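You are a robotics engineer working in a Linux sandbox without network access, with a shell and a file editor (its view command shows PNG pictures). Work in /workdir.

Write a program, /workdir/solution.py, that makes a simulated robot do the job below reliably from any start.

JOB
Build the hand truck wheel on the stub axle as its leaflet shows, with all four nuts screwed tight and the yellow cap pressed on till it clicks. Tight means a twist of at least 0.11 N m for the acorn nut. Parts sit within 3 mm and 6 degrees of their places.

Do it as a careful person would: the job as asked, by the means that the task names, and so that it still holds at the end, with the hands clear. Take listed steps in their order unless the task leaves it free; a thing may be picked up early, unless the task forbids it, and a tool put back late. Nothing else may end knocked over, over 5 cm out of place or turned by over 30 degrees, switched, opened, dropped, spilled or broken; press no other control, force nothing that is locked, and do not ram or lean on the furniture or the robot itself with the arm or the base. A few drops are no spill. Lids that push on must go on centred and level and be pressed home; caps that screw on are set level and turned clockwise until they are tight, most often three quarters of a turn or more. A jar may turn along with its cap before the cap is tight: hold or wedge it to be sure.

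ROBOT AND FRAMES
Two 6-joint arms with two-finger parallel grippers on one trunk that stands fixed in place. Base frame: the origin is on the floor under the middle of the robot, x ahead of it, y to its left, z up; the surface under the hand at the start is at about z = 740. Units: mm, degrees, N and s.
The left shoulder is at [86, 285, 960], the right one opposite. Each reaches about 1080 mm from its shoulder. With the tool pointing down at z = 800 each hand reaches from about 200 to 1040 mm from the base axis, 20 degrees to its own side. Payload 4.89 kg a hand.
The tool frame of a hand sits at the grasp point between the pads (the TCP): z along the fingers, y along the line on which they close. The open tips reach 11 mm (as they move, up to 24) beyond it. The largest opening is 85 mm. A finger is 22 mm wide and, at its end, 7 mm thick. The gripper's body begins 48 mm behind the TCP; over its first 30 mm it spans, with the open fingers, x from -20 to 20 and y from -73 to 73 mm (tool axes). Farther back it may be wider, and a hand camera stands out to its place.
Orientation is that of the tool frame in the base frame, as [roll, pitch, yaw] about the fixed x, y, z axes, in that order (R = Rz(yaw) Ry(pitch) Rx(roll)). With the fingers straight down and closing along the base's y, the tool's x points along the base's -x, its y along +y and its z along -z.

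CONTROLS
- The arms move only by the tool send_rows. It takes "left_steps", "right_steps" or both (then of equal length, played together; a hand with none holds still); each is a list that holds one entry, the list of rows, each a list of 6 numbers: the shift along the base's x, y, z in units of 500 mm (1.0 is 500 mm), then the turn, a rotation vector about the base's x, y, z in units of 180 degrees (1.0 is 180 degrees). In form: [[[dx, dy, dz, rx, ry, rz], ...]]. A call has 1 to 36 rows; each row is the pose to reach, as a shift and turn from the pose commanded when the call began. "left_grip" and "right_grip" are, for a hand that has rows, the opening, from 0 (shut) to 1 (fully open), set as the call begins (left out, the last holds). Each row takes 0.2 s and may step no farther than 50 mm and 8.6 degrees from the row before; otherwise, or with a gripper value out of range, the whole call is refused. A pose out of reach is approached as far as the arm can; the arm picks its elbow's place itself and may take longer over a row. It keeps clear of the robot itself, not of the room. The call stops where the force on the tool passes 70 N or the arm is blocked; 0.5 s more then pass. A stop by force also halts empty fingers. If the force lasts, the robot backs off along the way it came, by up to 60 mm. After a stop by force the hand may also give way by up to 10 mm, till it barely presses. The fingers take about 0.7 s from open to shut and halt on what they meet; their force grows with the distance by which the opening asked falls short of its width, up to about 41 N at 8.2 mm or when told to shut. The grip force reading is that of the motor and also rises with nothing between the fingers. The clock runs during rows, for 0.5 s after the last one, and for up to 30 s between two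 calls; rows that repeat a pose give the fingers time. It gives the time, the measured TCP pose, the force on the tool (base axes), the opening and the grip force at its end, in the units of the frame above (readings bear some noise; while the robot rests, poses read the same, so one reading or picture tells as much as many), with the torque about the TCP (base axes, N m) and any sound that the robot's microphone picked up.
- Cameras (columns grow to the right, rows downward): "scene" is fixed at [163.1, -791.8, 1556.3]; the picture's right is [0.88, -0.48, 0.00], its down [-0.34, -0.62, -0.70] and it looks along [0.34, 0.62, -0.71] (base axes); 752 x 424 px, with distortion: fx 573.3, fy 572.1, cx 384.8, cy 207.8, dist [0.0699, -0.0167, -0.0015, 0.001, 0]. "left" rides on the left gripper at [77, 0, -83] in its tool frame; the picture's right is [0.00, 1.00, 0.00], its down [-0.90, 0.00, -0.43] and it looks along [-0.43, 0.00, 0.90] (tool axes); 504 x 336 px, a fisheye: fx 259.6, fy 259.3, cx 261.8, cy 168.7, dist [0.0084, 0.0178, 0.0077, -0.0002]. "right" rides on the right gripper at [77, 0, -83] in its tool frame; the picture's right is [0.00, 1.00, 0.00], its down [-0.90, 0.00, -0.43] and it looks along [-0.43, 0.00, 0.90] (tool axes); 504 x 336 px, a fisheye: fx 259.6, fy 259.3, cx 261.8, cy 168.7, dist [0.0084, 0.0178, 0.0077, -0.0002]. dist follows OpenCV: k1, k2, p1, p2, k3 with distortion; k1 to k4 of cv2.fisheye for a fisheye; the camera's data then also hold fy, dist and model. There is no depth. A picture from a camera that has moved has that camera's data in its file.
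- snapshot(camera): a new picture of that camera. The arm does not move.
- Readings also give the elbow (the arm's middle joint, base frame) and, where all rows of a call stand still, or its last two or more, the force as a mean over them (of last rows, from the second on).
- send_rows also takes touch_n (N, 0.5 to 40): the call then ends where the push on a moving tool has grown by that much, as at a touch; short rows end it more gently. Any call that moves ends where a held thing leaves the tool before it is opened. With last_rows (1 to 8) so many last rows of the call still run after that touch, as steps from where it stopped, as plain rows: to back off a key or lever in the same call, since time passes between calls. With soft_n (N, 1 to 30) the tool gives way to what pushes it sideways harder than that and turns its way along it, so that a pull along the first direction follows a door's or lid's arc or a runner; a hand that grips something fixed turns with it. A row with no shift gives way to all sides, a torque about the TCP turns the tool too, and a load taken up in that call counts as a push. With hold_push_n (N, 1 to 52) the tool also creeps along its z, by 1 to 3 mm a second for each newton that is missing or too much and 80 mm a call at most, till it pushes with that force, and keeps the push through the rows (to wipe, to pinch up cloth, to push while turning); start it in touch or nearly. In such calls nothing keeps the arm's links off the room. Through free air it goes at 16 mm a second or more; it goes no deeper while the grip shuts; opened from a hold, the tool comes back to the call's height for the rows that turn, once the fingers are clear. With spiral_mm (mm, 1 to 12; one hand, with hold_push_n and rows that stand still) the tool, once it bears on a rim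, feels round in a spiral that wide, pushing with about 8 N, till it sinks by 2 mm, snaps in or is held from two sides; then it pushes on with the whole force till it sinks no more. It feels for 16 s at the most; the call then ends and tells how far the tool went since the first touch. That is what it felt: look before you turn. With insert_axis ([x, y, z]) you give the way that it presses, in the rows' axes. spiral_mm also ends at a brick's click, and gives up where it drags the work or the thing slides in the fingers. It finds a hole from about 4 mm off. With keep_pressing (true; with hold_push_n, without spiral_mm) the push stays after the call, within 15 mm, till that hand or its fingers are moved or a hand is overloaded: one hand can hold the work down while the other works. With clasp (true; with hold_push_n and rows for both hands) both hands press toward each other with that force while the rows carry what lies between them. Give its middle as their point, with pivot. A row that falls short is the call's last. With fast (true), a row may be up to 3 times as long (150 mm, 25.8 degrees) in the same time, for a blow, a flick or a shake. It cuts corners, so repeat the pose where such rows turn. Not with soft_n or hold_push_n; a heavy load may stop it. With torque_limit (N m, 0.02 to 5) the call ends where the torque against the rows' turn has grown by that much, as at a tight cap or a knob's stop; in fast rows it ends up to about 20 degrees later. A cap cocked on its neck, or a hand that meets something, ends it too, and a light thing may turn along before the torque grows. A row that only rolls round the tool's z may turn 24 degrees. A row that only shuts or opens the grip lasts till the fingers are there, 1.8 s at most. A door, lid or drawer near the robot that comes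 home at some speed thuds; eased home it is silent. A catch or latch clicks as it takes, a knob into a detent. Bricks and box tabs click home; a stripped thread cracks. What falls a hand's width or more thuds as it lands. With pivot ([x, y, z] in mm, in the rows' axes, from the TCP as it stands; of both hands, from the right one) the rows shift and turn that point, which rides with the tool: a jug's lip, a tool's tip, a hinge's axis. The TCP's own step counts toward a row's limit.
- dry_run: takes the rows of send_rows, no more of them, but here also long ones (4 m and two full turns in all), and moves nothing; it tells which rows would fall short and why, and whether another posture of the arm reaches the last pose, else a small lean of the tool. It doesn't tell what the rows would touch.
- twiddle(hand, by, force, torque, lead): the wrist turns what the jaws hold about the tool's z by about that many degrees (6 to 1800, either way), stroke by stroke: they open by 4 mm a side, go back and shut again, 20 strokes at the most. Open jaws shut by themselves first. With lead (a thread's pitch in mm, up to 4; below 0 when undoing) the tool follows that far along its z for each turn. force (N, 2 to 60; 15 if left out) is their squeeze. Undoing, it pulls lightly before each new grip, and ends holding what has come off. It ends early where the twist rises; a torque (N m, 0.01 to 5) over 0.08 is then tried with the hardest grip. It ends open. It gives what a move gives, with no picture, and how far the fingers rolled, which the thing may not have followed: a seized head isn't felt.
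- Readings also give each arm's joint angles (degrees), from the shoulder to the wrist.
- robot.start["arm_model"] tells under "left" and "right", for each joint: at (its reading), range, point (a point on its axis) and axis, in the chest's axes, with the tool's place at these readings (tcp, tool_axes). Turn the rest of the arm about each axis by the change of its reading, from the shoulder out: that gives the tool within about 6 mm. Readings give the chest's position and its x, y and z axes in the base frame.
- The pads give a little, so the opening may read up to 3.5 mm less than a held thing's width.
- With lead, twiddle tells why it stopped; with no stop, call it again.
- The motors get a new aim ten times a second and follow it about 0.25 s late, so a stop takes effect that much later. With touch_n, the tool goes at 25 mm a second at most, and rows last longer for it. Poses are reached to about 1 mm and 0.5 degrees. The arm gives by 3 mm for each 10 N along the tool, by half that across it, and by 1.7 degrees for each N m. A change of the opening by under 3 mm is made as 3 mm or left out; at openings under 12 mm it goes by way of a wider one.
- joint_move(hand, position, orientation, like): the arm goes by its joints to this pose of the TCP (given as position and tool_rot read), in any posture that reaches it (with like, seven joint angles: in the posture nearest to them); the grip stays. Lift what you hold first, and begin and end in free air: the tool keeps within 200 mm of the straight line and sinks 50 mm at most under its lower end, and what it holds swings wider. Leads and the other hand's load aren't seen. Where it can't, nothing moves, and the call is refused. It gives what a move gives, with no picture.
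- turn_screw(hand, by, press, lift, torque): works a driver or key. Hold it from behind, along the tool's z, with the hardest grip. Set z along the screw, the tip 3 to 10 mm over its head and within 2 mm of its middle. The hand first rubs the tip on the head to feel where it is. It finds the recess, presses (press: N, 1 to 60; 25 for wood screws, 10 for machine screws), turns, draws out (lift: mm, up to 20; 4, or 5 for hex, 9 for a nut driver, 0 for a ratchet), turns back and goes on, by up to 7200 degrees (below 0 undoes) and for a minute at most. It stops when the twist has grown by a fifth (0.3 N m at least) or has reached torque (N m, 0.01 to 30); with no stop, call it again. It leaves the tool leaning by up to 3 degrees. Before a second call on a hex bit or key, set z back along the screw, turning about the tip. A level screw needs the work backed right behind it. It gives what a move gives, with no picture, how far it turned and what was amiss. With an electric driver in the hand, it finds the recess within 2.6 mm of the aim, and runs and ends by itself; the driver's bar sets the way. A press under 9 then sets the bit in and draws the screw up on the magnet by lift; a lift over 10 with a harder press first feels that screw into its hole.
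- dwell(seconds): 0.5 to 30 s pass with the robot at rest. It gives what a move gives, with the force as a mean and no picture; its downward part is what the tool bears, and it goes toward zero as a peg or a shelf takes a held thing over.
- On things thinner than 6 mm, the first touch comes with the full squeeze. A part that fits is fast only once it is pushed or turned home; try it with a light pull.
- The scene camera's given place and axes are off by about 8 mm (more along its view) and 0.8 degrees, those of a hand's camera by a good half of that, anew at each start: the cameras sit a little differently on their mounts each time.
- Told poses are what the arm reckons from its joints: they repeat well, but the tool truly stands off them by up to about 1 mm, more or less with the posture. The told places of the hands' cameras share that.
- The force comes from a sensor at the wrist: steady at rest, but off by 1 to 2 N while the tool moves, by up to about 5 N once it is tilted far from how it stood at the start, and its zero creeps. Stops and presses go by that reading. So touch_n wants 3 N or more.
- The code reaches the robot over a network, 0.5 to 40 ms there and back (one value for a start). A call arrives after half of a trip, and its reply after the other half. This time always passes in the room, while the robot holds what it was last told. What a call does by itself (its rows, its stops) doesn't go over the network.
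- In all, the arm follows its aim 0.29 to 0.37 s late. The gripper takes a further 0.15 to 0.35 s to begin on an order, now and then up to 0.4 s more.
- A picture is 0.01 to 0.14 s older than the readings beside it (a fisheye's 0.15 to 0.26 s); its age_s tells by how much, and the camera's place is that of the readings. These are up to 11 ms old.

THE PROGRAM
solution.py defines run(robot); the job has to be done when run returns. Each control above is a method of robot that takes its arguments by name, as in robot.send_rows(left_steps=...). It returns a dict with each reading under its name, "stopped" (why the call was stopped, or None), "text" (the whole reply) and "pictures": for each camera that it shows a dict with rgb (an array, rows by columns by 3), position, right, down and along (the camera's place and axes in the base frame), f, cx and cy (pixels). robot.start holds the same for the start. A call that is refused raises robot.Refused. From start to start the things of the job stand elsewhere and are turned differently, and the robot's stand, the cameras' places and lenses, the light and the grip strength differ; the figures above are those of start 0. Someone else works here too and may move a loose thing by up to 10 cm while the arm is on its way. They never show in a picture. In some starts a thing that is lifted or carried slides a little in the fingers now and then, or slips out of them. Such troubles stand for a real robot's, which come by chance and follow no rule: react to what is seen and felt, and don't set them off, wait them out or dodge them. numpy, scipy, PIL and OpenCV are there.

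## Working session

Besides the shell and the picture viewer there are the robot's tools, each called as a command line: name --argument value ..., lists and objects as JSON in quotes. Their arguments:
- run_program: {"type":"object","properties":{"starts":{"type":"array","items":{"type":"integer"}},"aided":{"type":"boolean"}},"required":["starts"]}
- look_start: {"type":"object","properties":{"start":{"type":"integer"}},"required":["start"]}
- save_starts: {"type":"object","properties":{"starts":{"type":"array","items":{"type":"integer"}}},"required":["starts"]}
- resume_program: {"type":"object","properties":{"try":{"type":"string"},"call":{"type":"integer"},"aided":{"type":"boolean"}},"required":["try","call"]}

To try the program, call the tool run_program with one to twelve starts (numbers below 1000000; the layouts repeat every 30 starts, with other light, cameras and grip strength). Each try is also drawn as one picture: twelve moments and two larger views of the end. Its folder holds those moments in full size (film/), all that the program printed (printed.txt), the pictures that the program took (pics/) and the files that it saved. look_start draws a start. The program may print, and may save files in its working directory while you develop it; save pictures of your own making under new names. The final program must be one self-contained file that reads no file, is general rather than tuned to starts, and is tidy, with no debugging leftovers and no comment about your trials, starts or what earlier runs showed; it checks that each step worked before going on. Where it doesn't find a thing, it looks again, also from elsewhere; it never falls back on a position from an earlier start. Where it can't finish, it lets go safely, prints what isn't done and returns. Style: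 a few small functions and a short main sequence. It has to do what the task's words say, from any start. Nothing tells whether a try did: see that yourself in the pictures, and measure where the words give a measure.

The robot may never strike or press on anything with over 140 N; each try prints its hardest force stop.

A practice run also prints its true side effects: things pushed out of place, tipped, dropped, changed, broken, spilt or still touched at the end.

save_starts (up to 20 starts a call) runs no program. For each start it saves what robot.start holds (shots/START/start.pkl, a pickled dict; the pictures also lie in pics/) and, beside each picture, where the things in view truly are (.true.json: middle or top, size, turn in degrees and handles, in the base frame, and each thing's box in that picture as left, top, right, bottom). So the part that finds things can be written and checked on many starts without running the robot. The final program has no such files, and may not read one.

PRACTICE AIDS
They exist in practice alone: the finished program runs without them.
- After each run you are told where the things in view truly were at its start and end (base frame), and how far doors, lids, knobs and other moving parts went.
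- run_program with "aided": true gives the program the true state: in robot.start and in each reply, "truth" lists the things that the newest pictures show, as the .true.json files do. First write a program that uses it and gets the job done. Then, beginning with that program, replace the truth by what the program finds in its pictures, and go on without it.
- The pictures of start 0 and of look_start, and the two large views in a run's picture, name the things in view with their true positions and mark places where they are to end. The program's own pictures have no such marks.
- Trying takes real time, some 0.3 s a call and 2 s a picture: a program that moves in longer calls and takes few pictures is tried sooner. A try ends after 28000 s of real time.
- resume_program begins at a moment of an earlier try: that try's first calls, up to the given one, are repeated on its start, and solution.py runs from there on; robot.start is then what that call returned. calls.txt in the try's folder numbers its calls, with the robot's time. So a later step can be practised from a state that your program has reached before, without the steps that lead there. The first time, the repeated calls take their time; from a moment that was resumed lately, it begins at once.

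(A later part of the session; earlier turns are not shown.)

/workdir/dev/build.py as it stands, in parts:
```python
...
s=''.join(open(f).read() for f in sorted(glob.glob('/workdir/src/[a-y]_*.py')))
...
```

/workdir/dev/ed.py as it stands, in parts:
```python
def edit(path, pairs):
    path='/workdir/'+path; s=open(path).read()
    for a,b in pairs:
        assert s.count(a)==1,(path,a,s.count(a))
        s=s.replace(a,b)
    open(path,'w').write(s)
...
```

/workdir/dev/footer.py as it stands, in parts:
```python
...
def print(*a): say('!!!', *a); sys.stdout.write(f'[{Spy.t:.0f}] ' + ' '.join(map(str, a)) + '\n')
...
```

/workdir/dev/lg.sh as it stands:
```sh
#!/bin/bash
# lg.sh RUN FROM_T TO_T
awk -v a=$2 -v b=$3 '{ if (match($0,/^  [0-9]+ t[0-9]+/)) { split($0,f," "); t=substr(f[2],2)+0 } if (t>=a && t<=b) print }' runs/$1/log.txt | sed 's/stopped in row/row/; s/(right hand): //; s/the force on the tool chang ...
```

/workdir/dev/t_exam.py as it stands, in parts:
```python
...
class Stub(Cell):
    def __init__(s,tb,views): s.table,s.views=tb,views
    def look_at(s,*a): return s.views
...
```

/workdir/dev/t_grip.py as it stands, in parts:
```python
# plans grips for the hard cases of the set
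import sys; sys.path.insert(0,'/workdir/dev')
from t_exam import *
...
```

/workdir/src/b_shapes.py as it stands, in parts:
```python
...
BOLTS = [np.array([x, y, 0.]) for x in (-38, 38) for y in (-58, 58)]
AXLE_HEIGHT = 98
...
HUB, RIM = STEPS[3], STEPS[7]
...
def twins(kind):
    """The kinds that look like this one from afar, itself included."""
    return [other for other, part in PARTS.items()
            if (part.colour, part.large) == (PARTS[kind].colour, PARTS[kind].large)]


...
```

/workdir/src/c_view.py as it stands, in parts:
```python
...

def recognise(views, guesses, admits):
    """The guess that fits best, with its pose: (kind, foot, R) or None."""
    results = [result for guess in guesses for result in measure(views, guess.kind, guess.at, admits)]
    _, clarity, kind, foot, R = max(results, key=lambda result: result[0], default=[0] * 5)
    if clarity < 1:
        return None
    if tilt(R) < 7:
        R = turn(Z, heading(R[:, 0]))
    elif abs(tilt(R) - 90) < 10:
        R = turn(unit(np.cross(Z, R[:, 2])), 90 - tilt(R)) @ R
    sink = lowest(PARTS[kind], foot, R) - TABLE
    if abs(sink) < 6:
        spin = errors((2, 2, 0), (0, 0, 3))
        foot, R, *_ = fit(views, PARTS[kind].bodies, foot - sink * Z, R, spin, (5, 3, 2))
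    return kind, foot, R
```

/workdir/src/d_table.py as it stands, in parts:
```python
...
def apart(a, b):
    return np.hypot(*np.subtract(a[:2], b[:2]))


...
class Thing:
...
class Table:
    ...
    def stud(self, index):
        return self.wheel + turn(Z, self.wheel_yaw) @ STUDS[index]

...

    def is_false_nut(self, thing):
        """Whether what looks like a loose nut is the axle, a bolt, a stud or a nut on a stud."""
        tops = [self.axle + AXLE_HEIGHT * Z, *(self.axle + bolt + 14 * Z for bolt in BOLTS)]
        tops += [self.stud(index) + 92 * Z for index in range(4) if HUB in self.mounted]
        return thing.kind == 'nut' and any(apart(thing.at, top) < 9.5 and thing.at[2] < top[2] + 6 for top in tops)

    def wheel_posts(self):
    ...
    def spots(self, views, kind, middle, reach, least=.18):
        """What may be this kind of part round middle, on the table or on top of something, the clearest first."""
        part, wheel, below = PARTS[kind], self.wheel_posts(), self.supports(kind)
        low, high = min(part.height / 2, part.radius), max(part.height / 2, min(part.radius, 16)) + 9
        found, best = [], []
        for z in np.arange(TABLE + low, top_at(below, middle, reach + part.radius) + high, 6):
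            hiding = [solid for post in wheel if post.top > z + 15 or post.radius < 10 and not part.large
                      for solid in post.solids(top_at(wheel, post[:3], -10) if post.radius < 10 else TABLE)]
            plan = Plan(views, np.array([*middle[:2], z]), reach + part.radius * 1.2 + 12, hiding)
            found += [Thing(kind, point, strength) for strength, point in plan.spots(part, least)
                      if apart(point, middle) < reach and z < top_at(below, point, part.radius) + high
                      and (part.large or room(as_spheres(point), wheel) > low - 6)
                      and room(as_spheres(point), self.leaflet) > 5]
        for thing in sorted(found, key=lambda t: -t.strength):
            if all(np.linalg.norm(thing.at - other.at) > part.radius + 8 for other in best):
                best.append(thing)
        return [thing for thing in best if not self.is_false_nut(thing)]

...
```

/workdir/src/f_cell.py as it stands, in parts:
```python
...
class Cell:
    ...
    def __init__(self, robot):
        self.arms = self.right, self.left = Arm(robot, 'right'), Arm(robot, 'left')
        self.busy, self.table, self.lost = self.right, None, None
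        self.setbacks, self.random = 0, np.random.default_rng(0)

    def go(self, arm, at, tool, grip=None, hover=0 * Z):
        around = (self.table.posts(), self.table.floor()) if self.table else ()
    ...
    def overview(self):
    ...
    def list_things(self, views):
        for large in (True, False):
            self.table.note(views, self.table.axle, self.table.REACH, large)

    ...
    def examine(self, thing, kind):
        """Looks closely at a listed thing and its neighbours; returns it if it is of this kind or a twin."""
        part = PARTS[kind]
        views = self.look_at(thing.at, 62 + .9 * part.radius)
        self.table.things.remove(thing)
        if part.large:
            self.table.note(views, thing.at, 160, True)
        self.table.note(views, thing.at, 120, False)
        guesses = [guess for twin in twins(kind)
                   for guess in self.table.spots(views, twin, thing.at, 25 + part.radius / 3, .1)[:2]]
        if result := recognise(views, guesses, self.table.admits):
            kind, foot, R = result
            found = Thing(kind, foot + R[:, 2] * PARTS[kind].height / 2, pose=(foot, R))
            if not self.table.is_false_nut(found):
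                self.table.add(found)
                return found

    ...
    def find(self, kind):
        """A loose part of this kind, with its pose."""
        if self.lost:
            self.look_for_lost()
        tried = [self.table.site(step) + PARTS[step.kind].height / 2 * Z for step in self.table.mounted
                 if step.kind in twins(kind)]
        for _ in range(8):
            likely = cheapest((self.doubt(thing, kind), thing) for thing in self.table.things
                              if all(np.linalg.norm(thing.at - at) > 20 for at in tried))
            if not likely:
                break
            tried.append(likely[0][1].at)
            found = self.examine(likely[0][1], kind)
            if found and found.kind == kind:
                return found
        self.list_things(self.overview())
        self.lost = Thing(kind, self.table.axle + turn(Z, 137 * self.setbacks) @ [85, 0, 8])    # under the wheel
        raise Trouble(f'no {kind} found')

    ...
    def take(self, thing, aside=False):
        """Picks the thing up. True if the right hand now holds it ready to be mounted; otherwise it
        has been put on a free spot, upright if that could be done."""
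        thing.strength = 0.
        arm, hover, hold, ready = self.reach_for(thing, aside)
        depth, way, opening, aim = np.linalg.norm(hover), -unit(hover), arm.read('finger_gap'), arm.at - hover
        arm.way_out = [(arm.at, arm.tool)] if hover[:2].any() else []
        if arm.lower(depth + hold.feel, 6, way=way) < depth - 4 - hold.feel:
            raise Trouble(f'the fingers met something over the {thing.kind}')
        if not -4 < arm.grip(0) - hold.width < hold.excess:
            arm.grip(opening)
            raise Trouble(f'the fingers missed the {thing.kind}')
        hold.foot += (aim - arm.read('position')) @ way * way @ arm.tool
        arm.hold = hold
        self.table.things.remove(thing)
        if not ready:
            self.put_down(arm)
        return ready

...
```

```bash
cd /workdir; dev/lg.sh 025_start73 75 100 230; echo ------; dev/lg.sh 025_start69 1415 1465 230
```

```text
  71 t76 r look_at.spin 4  p[ 452.4 -417.5  824.9] F[0.3 0.2 0.1] Tz-0.02 gap85.1 q[-20, 5, 139, 144, 90, -155]   
 MEASURE #72 merit 38.2 clarity 1.76 collar c[ 452.4  -416.83  748.38] tilt 0.0 yaw -1.3 dir -180 | err [-0.6   0.17  0.38] true tilt 0 yaw -102.0
 FIT recognise #72 moved [-0.01  0.12  0.  ] turned [ 0.    0.   -0.11] len 533 sharp 1.78 collar c[ 452.39 -416.72  748.  ] tilt 0.0 yaw -1.4 dir -180 | err [-0.61  0.28  0.  ] true tilt 0 yaw -102.0
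TAKE collar [ 452.39 -416.72  748.  ] aside=False
  74 t79 r travel 5 {'fast': True, 'grip': 45} p[ 452.3 -416.2  793. ] F[ 0.2 -0.1  0.3] Tz-0.01 gap45.2 q[-19, 11, 140, 151, 90, -153]   
  75 t81 r take.lower 7 {'touch_n': 6} p[ 452.6 -416.5  768.2] F[ 0.  -0.4  0.1] Tz0.02 gap45.2 q[-19, 15, 141, 156, 90, -153]   
  76 t82 r take.grip 1 {'grip': 0} p[ 452.6 -416.5  768.2] F[-0.1 -0.2  0. ] Tz0.02 gap25.7 q[-19, 15, 141, 156, 90, -153]   
  78 t86 r travel 16  p[ 564.5 -150.3  881.1] F[ 0.1 -0.3 -0.1] Tz-0.02 gap24.8 q[14, 20, 108, 128, 90, -165]   
 FIT aim #79 moved [-0.04 -0.24  0.97] turned [0.07 0.06 0.  ] len 0 sharp 0 collar c[ 564.5  -150.48  861.95] tilt 0.3 yaw 179.9 dir 81 | err [-0.5  -0.48  0.95] true tilt 0 yaw -63.0
  80 t87 r aim 1  p[ 564.4 -150.1  880. ] F[-0.1  0.1 -0.4] Tz-0.01 gap24.8 q[14, 20, 108, 128, 90, -165]   
  81 t92 r sink.lower 22 {'touch_n': 7} p[ 564.8 -149.8  791.6] F[0.2 0.6 0.1] Tz-0.01 gap24.8 q[15, 29, 111, 140, 90, -165]   
  82 t94 r mount.grip 1 {'grip': 35} p[ 564.9 -149.7  791.6] F[0.3 0.1 0.3] Tz0.0 gap34.6 q[15, 29, 111, 139, 90, -165]   
  84 t94 r travel 1  p[ 564.6 -149.9  829.6] F[ 0.2  0.1 -0.5] Tz-0.03 gap34.6 q[15, 25, 110, 134, 90, -165]   
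  85 t96 r travel 6 {'fast': True, 'grip': 85} p[ 564.5 -149.9  868.1] F[ 0.2 -0.4 -0.2] Tz-0.02 gap85.1 q[15, 21, 108, 129, 90, -165]   
 FIT is_on #86 moved [ 0.2  -0.34  0.25] turned [-0.39 -0.11 -0.  ] len 234 sharp 1.44 collar c[ 564.7  -150.22  762.25] tilt 0.4 yaw -0.0 dir -74 | err [-0.3  -0.22  0.25] true tilt 0 yaw -69.0
==== mount (Step(kind='washer', seat=30, entry=98, ledge=0.0, drive=0.0, stud=None),) call 86 t96 rim[ 439. -570.]0.95 tire[567.  30.]0.91 hub[ 385. -230.]0.82 nut[583. 280.]0.93 nut[685. 354.]0.93 cap[ 887. -370.]0.92 nut[503. 19
EXAMINE washer [ 732.52 -391.94  751.  ] 0.75 for washer
  88 t100 r travel 12 {'fast': True, 'grip': 85} p[ 733.3 -391.8  827. ] F[0.6 0.2 0.2] Tz-0.01 gap85.1 q[-9, 36, 92, 127, 90, -54]   
------
  952 t1416 r travel 8  p[ 797.6 -221.2  859.2] F[0.3 0.5 0.2] Tz0.0 gap32.0 q[5, 44, 70, 114, 90, -82]   
  953 t1417 r travel 3 {'grip': 44} p[ 747.9 -148.5  876.7] F[0.  0.2 0.3] Tz-0.02 gap44.8 q[11, 40, 76, 116, 90, -74]   
DROP washer [ 32.95 -48.34 115.34] [([68.0, -103.0, 1.0], 0)]
!!! DROP washer
  956 t1420 r recover.grip 1 {'grip': 42} p[ 748.  -148.7  876.5] F[0.1 0.1 0.4] Tz-0.02 gap41.6 q[11, 40, 76, 116, 90, -74]   
  958 t1422 r travel 6 {'fast': True, 'grip': 85} p[ 714.7 -100.4  878. ] F[0.1 0.1 0.1] Tz-0.02 gap84.8 q[15, 38, 78, 116, 90, -69]   
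 WHEEL #959 True [715.01 -99.7  740.  ] yaw -8.5 ([716.0, -100.0, 799.0], -7.0)
 FIT is_on #959 moved [-1.   -0.08  0.43] turned [ 0.39 -1.   -0.01] len 316 sharp 1.72 washer c[ 714.02 -100.32  820.93] tilt 1.1 yaw -8.5 dir 21 | err [-68.98 102.68  79.93] true tilt 0 yaw -94.0
  961 t1424 r travel 1  p[ 714.9 -100.4  895.5] F[-0.5  0.6  0.2] Tz-0.01 gap84.8 q[15, 37, 77, 114, 90, -69]   
  962 t1426 r travel 7 {'fast': True, 'grip': 85} p[ 748.1 -148.5  930.3] F[-0.6  1.5  0.1] Tz-0.02 gap84.8 q[11, 37, 72, 109, 90, -124]   
  964 t1428 r look_at.spin 4  p[ 748.  -148.3  930.4] F[-0.2  0.9  0.6] Tz-0.02 gap84.8 q[11, 37, 72, 109, 90, -34]   
EXAMINE washer [720.8  -99.78 819.5 ] 0.37 for washer
  967 t1431 r travel 7 {'fast': True, 'grip': 85} p[720.9 -99.4 895.6] F[0.2 0.5 0.6] Tz0.0 gap84.8 q[15, 38, 75, 113, 90, 15]   
  969 t1432 r look_at.spin 4  p[720.9 -99.7 895.6] F[0.1 0.5 0.7] Tz0.0 gap84.8 q[15, 38, 75, 114, 90, -75]   
 MEASURE #970 merit 18.6 clarity 1.21 washer c[ 716.23 -100.4   818.19] tilt 0.0 yaw 0.0 dir -180 | err [-66.77 102.6   77.19] true tilt 0 yaw -94.0
 MEASURE #970 merit 7.7 clarity 0.81 washer c[ 718.38 -116.64  848.75] tilt 53.7 yaw -125.5 dir 55 | err [-64.62  86.36 107.75] true tilt 0 yaw -94.0
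 MEASURE #970 merit 12.6 clarity 1.14 nut c[ 709.52 -106.3   841.37] tilt 83.8 yaw -17.6 dir -141 | err [23.52 16.7  20.37] true tilt 0 yaw -141.0
TAKE washer [ 716.23 -100.4   818.19] aside=False
  972 t1438 r travel 7 {'fast': True, 'grip': 38} p[ 716.3 -100.3  867. ] F[0.5 0.4 0.6] Tz-0.01 gap38.4 q[15, 39, 78, 117, 90, -120]   
  973 t1440 r take.lower 7 {'touch_n': 6} p[ 716.7 -100.2  842.8] F[-0.1  0.5  2.1] Tz0.0 gap38.4 q[15, 41, 79, 120, 90, -120]   
  974 t1441 r take.grip 1 {'grip': 0} p[ 716.2 -100.7  843. ] F[-0.6 -0.3  2. ] Tz-0.02 gap15.7 q[15, 41, 79, 120, 90, -120]   
  975 t1443 r take.grip 1 {'grip': 38} p[ 715.9 -100.6  842.1] F[-0.1  0.4  0.3] Tz-0.02 gap38.1 q[15, 41, 79, 120, 90, -120]   
!!! the fingers missed the washer
  977 t1444 r travel 1  p[ 715.8 -100.7  859.6] F[-0.3  0.6 -0.3] Tz-0.04 gap38.4 q[15, 40, 78, 118, 90, -120]   
  978 t1446 r travel 6 {'fast': True, 'grip': 85} p[ 715.4 -100.2  878.9] F[ 0.   0.7 -0.3] Tz-0.02 gap85.1 q[15, 38, 78, 116, 90, -156]   
 WHEEL #979 True [ 714.86 -100.72  740.  ] yaw -8.1 ([716.0, -100.0, 799.0], -7.0)
 FIT is_on #979 moved [ 1.78 -0.68  2.67] turned [0.74 2.41 0.02] len 321 sharp 2.52 washer c[ 716.89 -100.93  823.16] tilt 2.5 yaw -8.1 dir 163 | err [-66.11 102.07  82.16] true tilt 0 yaw -94.0
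EXAMINE washer [ 730.8  -117.78  855.5 ] 0.29 for washer
  981 t1447 r travel 1  p[ 715.  -100.2  888.5] F[-0.7  0.7 -0.5] Tz-0.01 gap85.1 q[15, 38, 77, 115, 90, -156]   
  982 t1450 r travel 9 {'fast': True, 'grip': 85} p[ 731.3 -117.9  932. ] F[-0.7  0.5 -0.2] Tz-0.02 gap85.1 q[14, 36, 72, 109, 90, -76]   
  984 t1451 r look_at.spin 4  p[ 731.4 -117.8  932. ] F[-0.4  0.7  0. ] Tz-0.02 gap85.1 q[14, 37, 72, 109, 90, -166]   
 MEASURE #985 merit 28.0 clarity 1.55 washer c[ 716.45 -101.17  820.59] tilt 0.0 yaw 0.0 dir -180 | err [-66.55 101.83  79.59] true tilt 0 yaw -94.0
 MEASURE #985 merit 9.8 clarity 0.97 washer c[ 730.37 -102.15  857.31] tilt 67.3 yaw -2.0 dir 180 | err [-52.63 100.85 116.31] true tilt 0 yaw -94.0
 MEASURE #985 merit 17.0 clarity 1.38 nut c[ 720.25 -109.97  825.46] tilt 92.5 yaw 118.0 dir -161 | err [-18.75  20.03   4.46] true tilt 0 yaw -170.0
 MEASURE #985 merit 9.2 clarity 1.01 nut c[730.46 -97.72 836.26] tilt 88.6 yaw -121.9 dir -29 | err [-15.54 -21.72  15.26] true tilt 0 yaw -141.0
TAKE washer [ 716.45 -101.17  820.59] aside=False
  987 t1456 r travel 6 {'fast': True, 'grip': 51} p[ 716.6 -101.3  867.9] F[-0.2  0.5  0.6] Tz0.0 gap51.2 q[15, 39, 78, 117, 90, -165]   
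  988 t1458 r take.lower 7 {'touch_n': 6} p[ 716.7 -101.1  842.2] F[-0.5  0.2  0.5] Tz-0.01 gap51.2 q[15, 41, 79, 120, 90, -165]   
  989 t1460 r take.grip 1 {'grip': 0} p[716.8 -99.7 843.2] F[-0.4  2.4  1.2] Tz0.12 gap15.7 q[15, 41, 79, 120, 90, -165]   
  990 t1462 r take.grip 1 {'grip': 51} p[716.9 -99.7 843.2] F[-0.4  0.   0.2] Tz0.0 gap51.5 q[15, 41, 79, 120, 90, -165]   
!!! the fingers missed the washer
  992 t1463 r travel 1  p[ 715.8 -101.1  857.7] F[-0.5  0.6 -0.3] Tz-0.01 gap51.5 q[15, 40, 79, 118, 90, -165]   
```

```bash
cd /workdir; for r in 025_start73 025_start70 025_start68; do echo $r; grep "^====" runs/$r/log.txt | python3 -c "
import sys,re
for l in sys.stdin:
    k=re.search(r\"kind='(\w+)'\",l); print(k and k[1], re.search(r'call \d+ t\d+',l)[0], re.findall(r'washer\[[^\]]*\][\d.]+',l), len(re.findall(r'\[',l)))
"; done; grep -n "DROP washer" runs/025_start7[12]/log.txt
```

```text
025_start73
collar call 59 t56 ['washer[ 733. -392.]0.75', 'washer[ 733. -328.]0.71'] 18
washer call 86 t96 ['washer[ 733. -392.]0.75', 'washer[ 733. -328.]0.71'] 17
bearing call 105 t123 ['washer[ 731. -324.]0.85'] 16
None call 162 t188 ['washer[ 731. -324.]0.85'] 15
hub call 167 t192 ['washer[ 731. -324.]0.85'] 15
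sleeve call 187 t219 ['washer[ 731. -324.]0.85'] 14
bearing call 258 t304 ['washer[ 731. -324.]0.85'] 17
None call 277 t329 ['washer[ 731. -324.]0.85'] 16
tire call 277 t329 ['washer[ 731. -324.]0.85'] 16
rim call 318 t386 ['washer[ 731. -324.]0.85'] 17
nut call 337 t412 ['washer[ 731. -324.]0.85'] 16
nut call 418 t558 ['washer[ 731. -324.]0.85'] 15
nut call 608 t825 ['washer[ 563. -151.]1.00', 'washer[ 733. -330.]0.47'] 15
nut call 783 t1073 ['washer[ 563. -148.]1.00', 'washer[ 733. -330.]0.47'] 18
washer call 899 t1257 ['washer[ 564. -149.]1.00', 'washer[ 733. -330.]0.47'] 14
None call 1320 t1801 ['washer[ 564. -149.]0.00', 'washer[ 733. -330.]0.47'] 14
None call 1322 t1804 ['washer[ 564. -149.]0.00', 'washer[ 733. -330.]0.47'] 14
025_start70
collar call 60 t60 ['washer[ 833. -345.]0.70', 'washer[ 831. -281.]0.69'] 14
washer call 81 t92 ['washer[ 833. -345.]0.70', 'washer[ 831. -281.]0.69'] 13
bearing call 100 t118 ['washer[ 833. -343.]0.90'] 12
None call 119 t143 ['washer[ 833. -343.]0.90'] 11
hub call 119 t143 ['washer[ 833. -343.]0.90'] 11
sleeve call 138 t170 ['washer[ 833. -343.]0.90'] 10
bearing call 182 t222 ['washer[ 833. -343.]0.90'] 12
None call 201 t246 ['washer[ 833. -347.]0.83'] 11
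tire call 201 t246 ['washer[ 833. -347.]0.83'] 11
rim call 220 t274 ['washer[ 833. -347.]0.83'] 10
nut call 260 t331 ['washer[ 833. -347.]0.83'] 9
nut call 531 t751 ['washer[ 833. -347.]0.83'] 13
nut call 615 t912 ['washer[ 833. -347.]0.83'] 12
nut call 753 t1118 ['washer[ 833. -347.]0.83'] 10
washer call 1229 t1758 ['washer[ 667. -101.]1.00', 'washer[ 833. -345.]0.72'] 12
None call 1633 t2290 ['washer[ 667. -101.]0.00', 'washer[ 833. -345.]0.72'] 11
None call 1635 t2294 ['washer[ 667. -101.]0.00', 'washer[ 833. -345.]0.72'] 11
025_start68
collar call 63 t60 ['washer[ 726. -249.]0.78', 'washer[ 730. -177.]0.70'] 18
washer call 84 t94 ['washer[ 726. -249.]0.78'] 17
bearing call 108 t128 ['washer[ 730. -173.]0.88'] 16
None call 127 t156 [] 15
hub call 140 t176 [] 15
sleeve call 160 t206 [] 14
bearing call 203 t257 ['washer[ 730. -176.]0.89'] 17
None call 222 t283 ['washer[ 732. -174.]0.85'] 14
tire call 222 t283 ['washer[ 732. -174.]0.85'] 14
rim call 241 t312 ['washer[ 732. -174.]0.85'] 15
nut call 260 t340 ['washer[ 732. -174.]0.85'] 14
nut call 370 t527 ['washer[ 732. -174.]0.85'] 13
nut call 472 t704 ['washer[ 732. -174.]0.85'] 10
nut call 773 t1146 ['washer[ 732. -174.]0.85'] 15
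washer call 854 t1300 ['washer[ 732. -174.]0.85'] 12
cap call 896 t1354 [] 13
None call 913 t1384 [] 12
None call 927 t1400 [] 12
None call 929 t1404 [] 12
runs/025_start71/log.txt:904:DROP washer [ -0.11  -0.15 115.43] [([-0.0, -0.0, 31.0], 0), ([34.0, -50.0, 80.0], 6)]
runs/025_start71/log.txt:905:!!! DROP washer
runs/025_start72/log.txt:1003:DROP washer [ 16.34 -24.74 115.52] [([-0.0, -0.0, 31.0], 0), ([64.0, -81.0, 1.0], 180)]
runs/025_start72/log.txt:1004:!!! DROP washer
```

```bash
cd /workdir; cat > /tmp/e1.py <<'EOF'
import sys; sys.path.insert(0,'/workdir/dev')
from ed import *
edit('src/d_table.py',[
('''    def is_false_nut(self, thing):
        """Whether what looks like a loose nut is the axle, a bolt, a stud or a nut on a stud."""
        tops = [self.axle + AXLE_HEIGHT * Z, *(self.axle + bolt + 14 * Z for bolt in BOLTS)]
        tops += [self.stud(index) + 92 * Z for index in range(4) if HUB in self.mounted]
        return thing.kind == 'nut' and any(apart(thing.at, top) < 9.5 and thing.at[2] < top[2] + 6 for top in tops)
''','''    def is_fixed(self, thing):
        """Whether what looks like a loose nut or washer is the axle, a bolt, a stud or something on them."""
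        tops = [self.axle + (AXLE_HEIGHT - 12 * (thing.kind == 'washer')) * Z]
        if thing.kind == 'nut':
            tops += [self.axle + bolt + 14 * Z for bolt in BOLTS]
            tops += [self.stud(index) + 92 * Z for index in range(4) if HUB in self.mounted]
        return thing.kind in twins('nut') and any(apart(thing.at, top) < 9.5 and thing.at[2] < top[2] + 6 for top in tops)
'''),
('if not self.is_false_nut(thing)]','if not self.is_fixed(thing)]')])
edit('src/f_cell.py',[
('self.table.is_false_nut(found)','self.table.is_fixed(found)'),
('''        self.setbacks, self.random = 0, np.random.default_rng(0)
''','''        self.setbacks, self.random = 0, np.random.default_rng(0)
        self.misses = []        # where grips have failed since the last one that worked
'''),
('''                 if step.kind in twins(kind)]
        for _ in range(8):''','''                 if step.kind in twins(kind)]
        tried += [at for at in self.misses if sum(apart(at, other) < 20 for other in self.misses) > 3]
        for _ in range(8):'''),
('''        self.list_things(self.overview())
        self.lost = Thing(kind, self.table.axle''','''        self.misses = []
        self.list_things(self.overview())
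        self.lost = Thing(kind, self.table.axle'''),
('''        thing.strength = 0.
        arm, hover''','''        thing.strength = 0.
        self.misses.append(thing.at)
        arm, hover'''),
('''        arm.hold = hold
        self.table''','''        arm.hold, self.misses = hold, []
        self.table'''),
])
EOF
python3 /tmp/e1.py; grep -rn is_false_nut src dev | head; dev/lg.sh 025_start70 1188 1600 170 | grep -v "travel\|spin" | head -120
```

```text
dev/t_hyp.py:47:                H.append(dict(kind=kind,gi=gi,gs=g.strength,slope=slope,mean=mean,length=length,res=res,at=at,foot=foot,R=R,adm=tb.admits(kind,foot,R),fn=tb.is_false_nut(Thing(kind,at)),
DROP nut [ -9.78  52.72 113.33] [([30.0, 21.0, 81.0], 0), ([-35.0, -19.0, 81.0], 0), ([-22.0, 33.0, 81.0], 0), ([-40.0, 96.0, 7.0], 98)]
!!! DROP nut
  800 t1193 r recover.grip 1 {'grip': 23} p[656.6 -47.9 880.7] F[-0.3  0.6 -0.2] Tz0.02 gap22.5 q[21, 35, 83, 118, 90, -64]   
 WHEEL #803 True [ 667.12 -100.67  740.  ] yaw -12.4 ([665.0, -100.0, 799.0], -13.0)
 FIT is_on #803 moved [ 0.14  0.6  10.93] turned [-0.89  0.18  0.01] len 210 sharp 1.04 nut c[ 687.75 -131.92  831.92] tilt 0.9 yaw -12.4 dir -101 | err [ -9.25 -51.92  1
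  806 t1200 r grip_on_site.lower 7 {'touch_n': 6} p[ 687.5 -132.6  843.9] F[-0.2  0.1  0.5] Tz0.03 gap24.8 q[13, 36, 87, 123, 90, 26]   
  807 t1202 r grip_on_site.grip 1 {'grip': 0} p[ 687.5 -132.8  843.8] F[ 0.  -1.   0.5] Tz0.06 gap7.5 q[14, 36, 87, 124, 90, 26]   
  808 t1203 r grip_on_site.grip 1 {'grip': 25} p[ 687.5 -132.8  843.8] F[0.  0.  0.3] Tz0.03 gap24.8 q[13, 36, 87, 123, 90, 26]   
EXAMINE nut [ 631.72 -173.08  825.5 ] 0.33 for nut
 MEASURE #819 merit 4.8 clarity 0.69 washer c[ 610.95 -174.78  839.36] tilt 103.2 yaw -120.9 dir -120 | err [-54.05 -74.78  68.36] true tilt 0 yaw -95.0
EXAMINE nut [ 603.72 -153.08  825.5 ] 0.30 for nut
EXAMINE nut [628.72  -6.08 751.  ] 0.67 for nut
 MEASURE #829 merit 3.3 clarity 0.59 washer c[631.85 -15.27 749.48] tilt 24.9 yaw -60.2 dir 119 | err [-33.15  84.73 -21.52] true tilt 0 yaw -95.0
 MEASURE #829 merit 3.1 clarity 0.58 washer c[628.29  -9.43 770.83] tilt 90.9 yaw -135.5 dir -81 | err [-36.71  90.57  -0.17] true tilt 0 yaw -95.0
 MEASURE #829 merit 8.2 clarity 0.97 nut c[628.37  -5.76 747.15] tilt 89.4 yaw -69.5 dir 22 | err [ 1.37 -0.76  0.15] true tilt 98 yaw 26.0
EXAMINE nut [605.72 -41.08 825.5 ] 0.31 for nut
EXAMINE washer [ 832.68 -346.9   751.  ] 0.83 for nut
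 MEASURE #840 merit 42.1 clarity 1.82 washer c[ 831.14 -342.29  756.26] tilt 0.0 yaw 0.0 dir -180 | err [ 1.14 -0.29  1.26] true tilt 0 yaw -90.0
 MEASURE #840 merit 8.0 clarity 0.89 nut c[ 830.74 -332.68  747.87] tilt 92.3 yaw -63.6 dir 24 | err [ 133.74 -252.68  -73.13] true tilt 0 yaw 156.0
!!! no nut found
 WHEEL #865 True [ 666.66 -100.47  740.  ] yaw -15.1 ([665.0, -100.0, 799.0], -13.0)
 FIT is_on #865 moved [ 0.29 -1.52  5.68] turned [ 0.34 -0.98  0.01] len 197 sharp 1.15 nut c[ 685.69 -135.01  826.68] tilt 1.0 yaw -15.1 dir 19 | err [ 52.69 -15.01   5.
  868 t1271 r grip_on_site.lower 7 {'touch_n': 6} p[ 685.7 -133.3  843.9] F[-0.2  0.   0.4] Tz0.03 gap25.2 q[13, 36, 88, 124, 90, 28]   
  869 t1273 r grip_on_site.grip 1 {'grip': 0} p[ 685.8 -133.3  843.8] F[0.  1.  0.5] Tz0.01 gap7.5 q[13, 36, 88, 124, 90, 28]   
  870 t1274 r grip_on_site.grip 1 {'grip': 25} p[ 685.8 -133.3  843.8] F[-0.3  0.4  0.3] Tz0.02 gap24.8 q[13, 36, 88, 124, 90, 28]   
EXAMINE nut [639.34 -89.83 825.5 ] 0.44 for nut
 MEASURE #882 merit 16.9 clarity 1.26 washer c[ 665.9  -101.11  819.14] tilt 11.1 yaw -2.2 dir -37 | err [-164.1   240.89   64.14] true tilt 0 yaw -90.0
 MEASURE #882 merit 8.0 clarity 0.88 washer c[650.07 -99.71 841.69] tilt 51.9 yaw -113.6 dir 66 | err [-179.93  242.29   86.69] true tilt 0 yaw -90.0
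 MEASURE #882 merit 8.3 clarity 0.92 nut c[ 645.44 -101.21  842.99] tilt 89.5 yaw -78.0 dir -174 | err [13.44 18.79 21.99] true tilt 0 yaw 65.0
EXAMINE washer [ 665.9  -101.11  819.14] 1.00 for nut
 MEASURE #887 merit 16.3 clarity 1.14 washer c[ 667.06 -100.12  820.28] tilt 0.0 yaw 0.0 dir -180 | err [-162.94  241.88   65.28] true tilt 0 yaw -90.0
 MEASURE #887 merit 11.6 clarity 0.95 washer c[660.73 -94.93 834.35] tilt 0.0 yaw -0.0 dir -180 | err [-169.27  247.07   79.35] true tilt 0 yaw -90.0
 MEASURE #887 merit 11.1 clarity 1.08 nut c[660.48 -91.85 825.01] tilt 90.3 yaw -85.6 dir 4 | err [ 15.48 -23.85   4.01] true tilt 0 yaw -179.0
 MEASURE #887 merit 12.2 clarity 1.05 nut c[667.21 -89.73 835.04] tilt 0.0 yaw 10.3 dir -180 | err [ 22.21 -21.73  14.04] true tilt 0 yaw -179.0
EXAMINE washer [ 832.5 -344.8  751. ] 0.71 for nut
 MEASURE #892 merit 74.9 clarity 2.44 washer c[ 830.85 -342.56  756.17] tilt 0.0 yaw 0.0 dir -180 | err [ 0.85 -0.56  1.17] true tilt 0 yaw -90.0
 MEASURE #892 merit 8.9 clarity 0.94 nut c[ 839.05 -331.3   750.17] tilt 89.3 yaw -121.1 dir -28 | err [ 142.05 -251.3   -70.83] true tilt 0 yaw 156.0
 MEASURE #892 merit 11.7 clarity 1.03 nut c[ 829.42 -354.21  748.99] tilt 92.6 yaw -107.8 dir -22 | err [ 132.42 -274.21  -72.01] true tilt 0 yaw 156.0
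EXAMINE collar [726.5 -92.8 751. ] 0.66 for nut
 MEASURE #898 merit 4.1 clarity 0.63 washer c[732.22 -85.01 841.33] tilt 97.3 yaw -169.9 dir -112 | err [-97.78 256.99  86.33] true tilt 0 yaw -90.0
 MEASURE #898 merit 10.9 clarity 1.00 nut c[699.74 -93.44 846.84] tilt 88.2 yaw -169.8 dir -78 | err [  2.74 -13.44  25.84] true tilt 0 yaw 156.0
TAKE nut [699.74 -93.43 846.48] aside=False
  902 t1313 r take.lower 8 {'touch_n': 6} p[698.  -82.8 864.4] F[ 0.  -0.2 -0.6] Tz0.06 gap32.0 q[25, 44, 72, 110, 114, 104]   
  903 t1314 r take.grip 1 {'grip': 0} p[698.  -82.8 864.3] F[ 0.1 -0.1 -0.4] Tz0.06 gap0.0 q[25, 44, 72, 110, 114, 104]   
  904 t1316 r take.grip 1 {'grip': 32} p[698.  -82.8 864.3] F[ 0.1 -0.1 -0.3] Tz0.06 gap32.0 q[25, 44, 72, 110, 114, 104]   
!!! the fingers missed the nut
 WHEEL #908 True [ 666.44 -101.    740.  ] yaw -12.1 ([665.0, -100.0, 799.0], -13.0)
 FIT is_on #908 moved [ 0.11 -0.77  7.27] turned [-1.29 -0.4  -0.04] len 198 sharp 1.14 nut c[ 687.1  -133.43  828.27] tilt 1.3 yaw -12.2 dir -73 | err [ -9.9  -53.43   7
  911 t1324 r grip_on_site.lower 7 {'touch_n': 6} p[ 686.8 -132.7  844.5] F[-0.2  0.1  0.5] Tz0.03 gap25.2 q[13, 36, 88, 124, 90, 26]   
  912 t1325 r grip_on_site.grip 1 {'grip': 0} p[ 686.9 -133.1  844.3] F[ 0.1 -0.7  0.3] Tz0.03 gap7.5 q[13, 36, 88, 124, 90, 26]   
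  913 t1327 r grip_on_site.grip 1 {'grip': 25} p[ 686.9 -133.1  844.3] F[0.  0.2 0.4] Tz0.02 gap24.8 q[13, 36, 88, 124, 90, 26]   
EXAMINE washer [ 667.06 -100.12  820.28] 1.00 for nut
 MEASURE #919 merit 19.3 clarity 1.32 washer c[ 665.41 -101.42  820.5 ] tilt 13.3 yaw -170.3 dir 17 | err [-164.59  240.58   65.5 ] true tilt 0 yaw -90.0
 MEASURE #919 merit 7.8 clarity 0.83 washer c[ 667.4  -117.28  846.91] tilt 55.1 yaw -133.1 dir 48 | err [-162.6   224.72   91.91] true tilt 0 yaw -90.0
 MEASURE #919 merit 14.5 clarity 1.14 nut c[ 657.68 -108.23  835.96] tilt 0.0 yaw 37.8 dir -180 | err [24.68 11.77 14.96] true tilt 0 yaw 65.0
 MEASURE #919 merit 11.8 clarity 1.14 nut c[ 657.96 -107.44  823.3 ] tilt 87.9 yaw 26.6 dir 125 | err [24.96 12.56  2.3 ] true tilt 0 yaw 65.0
EXAMINE nut [699.74 -93.43 846.48] 0.00 for nut
EXAMINE washer [ 830.85 -342.56  756.17] 1.00 for nut
 MEASURE #929 merit 44.7 clarity 1.89 washer c[ 830.88 -342.49  756.09] tilt 0.0 yaw 0.1 dir -180 | err [ 0.88 -0.49  1.09] true tilt 0 yaw -90.0
 MEASURE #929 merit 6.7 clarity 0.84 nut c[ 842.31 -340.89  742.18] tilt 92.4 yaw 22.1 dir -50 | err [ 145.31 -260.89  -78.82] true tilt 0 yaw 156.0
 MEASURE #929 merit 6.4 clarity 0.82 nut c[ 828.78 -343.85  745.63] tilt 87.9 yaw -121.5 dir -29 | err [ 131.78 -263.85  -75.37] true tilt 0 yaw 156.0
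EXAMINE collar [745.69 -44.82 751.  ] 0.50 for nut
EXAMINE sleeve [ 942.85 -356.56  751.  ] 1.00 for nut
EXAMINE collar [590.34 -86.83 751.  ] 0.35 for nut
EXAMINE collar [671.69 -12.82 751.  ] 0.62 for nut
EXAMINE nut [627.69  -8.82 751.  ] 0.39 for nut
 MEASURE #954 merit 3.8 clarity 0.64 washer c[637.73 -12.01 746.1 ] tilt 43.3 yaw -105.2 dir 77 | err [-192.27  329.99   -8.9 ] true tilt 0 yaw -90.0
 MEASURE #954 merit 4.2 clarity 0.67 washer c[638.88  -1.01 793.94] tilt 68.3 yaw -86.0 dir 104 | err [-191.12  340.99   38.94] true tilt 0 yaw -90.0
 MEASURE #954 merit 5.6 clarity 0.75 nut c[637.91  -1.91 774.52] tilt 0.0 yaw 23.7 dir -180 | err [10.91  3.09 27.52] true tilt 98 yaw 26.0
!!! no nut found
 WHEEL #979 True [ 665.98 -100.09  740.  ] yaw -15.3 ([665.0, -100.0, 799.0], -13.0)
 FIT is_on #979 moved [ 0.24 -0.21 -5.07] turned [0.2  0.36 0.  ] len 186 sharp 1.18 nut c[ 685.1  -133.36  815.93] tilt 0.4 yaw -15.3 dir 150 | err [ 52.1  -13.36  -5.07
  982 t1408 r grip_on_site.lower 7 {'touch_n': 6} p[ 685.  -132.7  843.5] F[-0.1  0.   0.6] Tz0.04 gap25.2 q[14, 36, 88, 124, 90, 29]   
  983 t1409 r grip_on_site.grip 1 {'grip': 0} p[ 684.9 -132.8  844.2] F[-0.1 -0.2  0. ] Tz0.03 gap7.5 q[14, 36, 88, 124, 90, 29]   
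  984 t1410 r grip_on_site.grip 1 {'grip': 25} p[ 684.9 -132.8  844.2] F[-0.3 -0.1  0. ] Tz0.04 gap24.8 q[14, 36, 88, 124, 90, 29]   
EXAMINE washer [ 665.41 -101.42  820.5 ] 1.00 for nut
 MEASURE #995 merit 28.3 clarity 1.50 washer c[ 669.34 -103.57  828.18] tilt 0.0 yaw 0.0 dir -180 | err [-160.66  238.43   73.18] true tilt 0 yaw -90.0
 MEASURE #995 merit 10.0 clarity 0.94 washer c[ 676.18 -110.15  851.51] tilt 62.2 yaw -60.4 dir 120 | err [-153.82  231.85   96.51] true tilt 0 yaw -90.0
 MEASURE #995 merit 14.1 clarity 1.13 nut c[ 660.17 -111.34  835.  ] tilt 0.0 yaw -7.3 dir -180 | err [27.17  8.66 14.  ] true tilt 0 yaw 65.0
 MEASURE #995 merit 11.6 clarity 1.08 nut c[674.98 -95.38 824.44] tilt 95.3 yaw -83.6 dir -77 | err [-22.02 -15.38   3.44] true tilt 0 yaw 156.0
EXAMINE nut [623.   -45.74 837.5 ] 0.35 for nut
EXAMINE nut [705.   -31.74 825.5 ] 0.27 for nut
EXAMINE nut [631.    -5.74 751.  ] 0.76 for nut
 MEASURE #1011 merit 3.6 clarity 0.63 washer c[637.61 -12.46 746.13] tilt 40.6 yaw -106.1 dir 78 | err [-192.39  329.54   -8.87] true tilt 0 yaw -90.0
 MEASURE #1011 merit 3.1 clarity 0.59 washer c[638.7   -1.85 790.54] tilt 67.4 yaw -78.0 dir 107 | err [-191.3   340.15   35.54] true tilt 0 yaw -90.0
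 MEASURE #1011 merit 6.2 clarity 0.79 nut c[637.47  -3.81 769.44] tilt 0.0 yaw 3.4 dir -180 | err [10.47  1.19 22.44] true tilt 98 yaw 26.0
EXAMINE washer [ 832.5 -344.8  751. ] 0.76 for nut
 MEASURE #1016 merit 41.1 clarity 1.80 washer c[ 830.86 -342.49  756.4 ] tilt 0.0 yaw -0.0 dir -180 | err [ 0.86 -0.49  1.4 ] true tilt 0 yaw -90.0
 MEASURE #1016 merit 6.2 clarity 0.79 nut c[ 828.53 -344.    745.82] tilt 86.8 yaw 68.7 dir -31 | err [ 131.53 -264.    -75.18] true tilt 0 yaw 156.0
 MEASURE #1016 merit 7.5 clarity 0.88 nut c[ 848.45 -340.01  754.16] tilt 81.4 yaw 35.6 dir -177 | err [ 151.45 -260.01  -66.84] true tilt 0 yaw 156.0
EXAMINE sleeve [ 944.5 -356.8  751. ] 0.99 for nut
EXAMINE collar [770.   -92.74 751.  ] 0.34 for nut
 MEASURE #1027 merit 3.8 clarity 0.60 washer c[752.14 -86.84 844.53] tilt 87.6 yaw 62.4 dir -146 | err [-77.86 255.16  89.53] true tilt 0 yaw -90.0
EXAMINE collar [754.   -64.74 751.  ] 0.47 for nut
!!! no nut found
 WHEEL #1057 True [ 666.71 -100.32  740.  ] yaw -14.5 ([665.0, -100.0, 799.0], -13.0)
 FIT is_on #1057 moved [ 0.05 -1.71  5.29] turned [ 0.38 -0.96  0.  ] len 196 sharp 1.26 nut c[ 685.86 -134.84  826.29] tilt 1.0 yaw -14.5 dir 22 | err [ 52.86 -14.84   5
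  1060 t1498 r grip_on_site.lower 7 {'touch_n': 6} p[ 686.  -132.6  844.7] F[-0.2  0.2  0.2] Tz0.03 gap24.8 q[13, 36, 88, 124, 90, 28]   
  1061 t1499 r grip_on_site.grip 1 {'grip': 0} p[ 686.1 -132.8  844.6] F[-0.1 -0.6  0.1] Tz0.03 gap7.5 q[13, 36, 88, 124, 90, 28]   
  1062 t1500 r grip_on_site.grip 1 {'grip': 25} p[ 686.1 -132.8  844.6] F[-0.2  0.2  0.1] Tz0.03 gap24.8 q[13, 36, 88, 124, 90, 28]   
EXAMINE washer [ 669.34 -103.57  828.18] 1.00 for nut
 MEASURE #1074 merit 25.0 clarity 1.51 washer c[ 665.86 -101.92  821.  ] tilt 10.0 yaw -119.8 dir 57 | err [-164.14  240.08   66.  ] true tilt 0 yaw -90.0
 MEASURE #1074 merit 12.2 clarity 1.11 washer c[ 674.   -112.02  849.51] tilt 94.8 yaw 10.0 dir -47 | err [-156.    229.98   94.51] true tilt 0 yaw -90.0
 MEASURE #1074 merit 15.5 clarity 1.20 nut c[ 658.86 -110.47  833.74] tilt 0.0 yaw 6.0 dir -180 | err [25.86  9.53 12.74] true tilt 0 yaw 65.0
 MEASURE #1074 merit 8.1 clarity 0.97 nut c[675.7  -90.12 823.18] tilt 89.4 yaw -135.2 dir -44 | err [-21.3  -10.12   2.18] true tilt 0 yaw 156.0
EXAMINE nut [677.33 -35.63 831.5 ] 0.35 for nut
EXAMINE nut [611.   -43.74 825.5 ] 0.38 for nut
EXAMINE nut [ 607.33 -173.63  831.5 ] 0.34 for nut
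EXAMINE nut [577.33 -59.63 837.5 ] 0.35 for nut
EXAMINE nut [625.33 -11.63 751.  ] 0.43 for nut
 MEASURE #1099 merit 5.9 clarity 0.73 washer c[633.96 -10.38 748.64] tilt 0.0 yaw -0.0 dir -180 | err [-196.04  331.62   -6.36] true tilt 0 yaw -90.0
 MEASURE #1099 merit 2.4 clarity 0.49 washer c[609.32 -12.59 790.38] tilt 94.2 yaw -139.3 dir -81 | err [-220.68  329.41   35.38] true tilt 0 yaw -90.0
 MEASURE #1099 merit 21.5 clarity 1.55 nut c[629.19  -5.2  747.41] tilt 95.7 yaw -48.4 dir 31 | err [ 2.19 -0.2   0.41] true tilt 98 yaw 26.0
 MEASURE #1099 merit 10.8 clarity 1.09 nut c[622.42  -0.34 755.89] tilt 91.0 yaw -72.7 dir 15 | err [-4.58  4.66  8.89] true tilt 98 yaw 26.0
 FIT recognise #1099 moved [-0.16 -0.84  0.  ] turned [-0.   -0.   -3.31] len 325 sharp 1.55 nut c[628.65  -5.49 747.5 ] tilt 90.0 yaw -61.8 dir 28 | err [ 1.65 -0.49  0.
TAKE nut [628.65  -5.49 747.5 ] aside=False
  1102 t1548 r take.lower 17 {'touch_n': 6} p[624.3   2.1 765.9] F[-0.5  0.  -0.4] Tz0.1 gap42.5 q[36, 49, 81, 126, 120, 98]   
  1103 t1550 r take.grip 1 {'grip': 0} p[624.3   2.1 765.9] F[-0.4  0.2 -0.5] Tz0.09 gap24.0 q[36, 49, 81, 126, 120, 98]   
  1107 t1555 r let_go.lower 5 {'touch_n': 4} p[602.2 106.9 765.8] F[0.  0.1 0.7] Tz0.04 gap23.5 q[43, 56, 66, 115, 120, 105] row 5 TOUCH   
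  1108 t1556 r let_go.grip 1 {'grip': 37} p[602.2 106.9 765.8] F[-0.2 -0.3  0. ] Tz0.08 gap36.8 q[43, 56, 66, 115, 120, 105]   
```

```bash
cd /workdir; cat dev/t_see.py; python3 dev/t_see.py 25_70:829:627,-5,747 25_70:954:627,-5,747 25_70:1011:627,-5,747 25_70:1099:627,-5,747 2>&1 | tail -5
```

```text
# t_see.py RUN:N:x,y,z ...   crops of two views + grey share
import sys; sys.path.insert(0,'/workdir/dev')
from lib import *
rows=[]
for a in sys.argv[1:]:
    run,n,p=a.split(':'); run='024_start'+run if len(run)<4 else run; p=np.array(p.split(','),float)
    two=[L for L in looks(run) if L['n']>=int(n) and L['side']!='scene'][:2]; row=[]
    for L in two:
        v=view_of(run,L); c=v.pixels(p); k=200/110; A=np.array([[k,0,100-k*c[0]],[0,k,100-k*c[1]]])
        row+=[cv2.warpAffine(v.picture['rgb'],A,(200,200),flags=cv2.INTER_CUBIC),cv2.warpAffine(np.uint8(255*v.colours[...,[0,4,1]]),A,(200,200))]
    im=np.hstack(row); cv2.putText(im,a[:14],(2,12),0,.45,(255,255,0),1); rows.append(im)
if len(rows)%2: rows.append(rows[0]*0)
Image.fromarray(np.vstack([np.hstack(rows[i:i+2]) for i in range(0,len(rows),2)])).save('/workdir/out/m.png')
    Ls=ld(f'/workdir/runs/{run}/looks.pkl'); fs=sorted((f for f in glob.glob(f'/workdir/runs/{run}/pics/*.png') if not os.path.basename(f).startswith('000')),key=lambda f:int(os.path.basename(f).split('_')[0]))
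  File "/workdir/dev/lib.py", line 6, in ld
    def ld(f): return pickle.load(open(f,'rb'))
                                  ~~~~^^^^^^^^
FileNotFoundError: [Errno 2] No such file or directory: '/workdir/runs/25_70/looks.pkl'
```

```bash
cd /workdir; sed -i "s/run='024_start'+run if len(run)<4 else run/run='0%s_start%s'%tuple(run.split('_')) if len(run)<8 else run/" dev/t_see.py; python3 dev/t_see.py 25_70:826:627,-5,747 25_70:951:627,-5,747 25_70:1008:627,-5,747 25_70:1096:627,-5,747 2>&1 | tail -5
```

```text
(no output)
```

View /workdir/out/m.png

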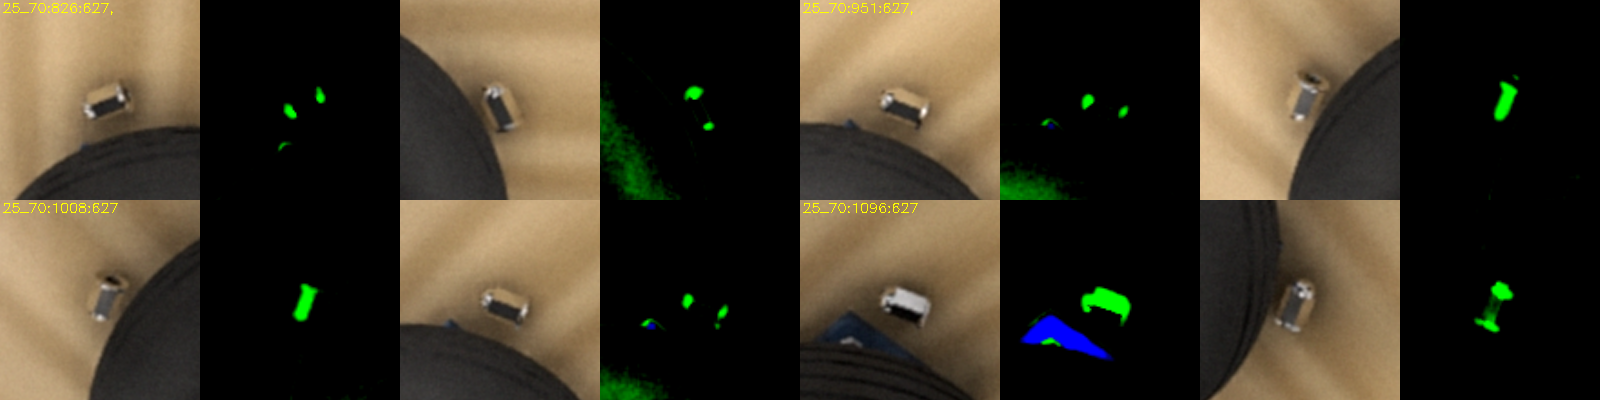

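```bash
cd /workdir; cat > /tmp/e2.py <<'EOF'
import sys; sys.path.insert(0,'/workdir/dev')
from ed import *
edit('src/f_cell.py',[
('''.1)[:2]]
        if result := recognise(views, guesses, self.table.admits):''','''.1)[:2]]
        if all(np.linalg.norm(guess.at - thing.at) > 10 for guess in guesses if guess.kind == kind):
            guesses.append(Thing(kind, thing.at))
        if result := recognise(views, guesses, self.table.admits, 1 - .03 * min(self.setbacks, 4)):''')])
edit('src/c_view.py',[
('def recognise(views, guesses, admits):','def recognise(views, guesses, admits, least):'),
('"""The guess that fits best, with its pose: (kind, foot, R) or None."""','"""The guess that fits best, with its pose: (kind, foot, R), or None if its clarity is under least."""'),
('if clarity < 1:','if clarity < least:')])
edit('dev/t_exam.py',[("def __init__(s,tb,views): s.table,s.views=tb,views","def __init__(s,tb,views): s.table,s.views,s.setbacks=tb,views,0")])
EOF
python3 /tmp/e2.py; python3 dev/build.py extra dev/x_wheel.py; python3 -m py_compile solution.py && echo ok; (time python3 dev/t_grip.py) > out/grip1.txt 2>&1 &
```

```text
1505 lines
ok
```

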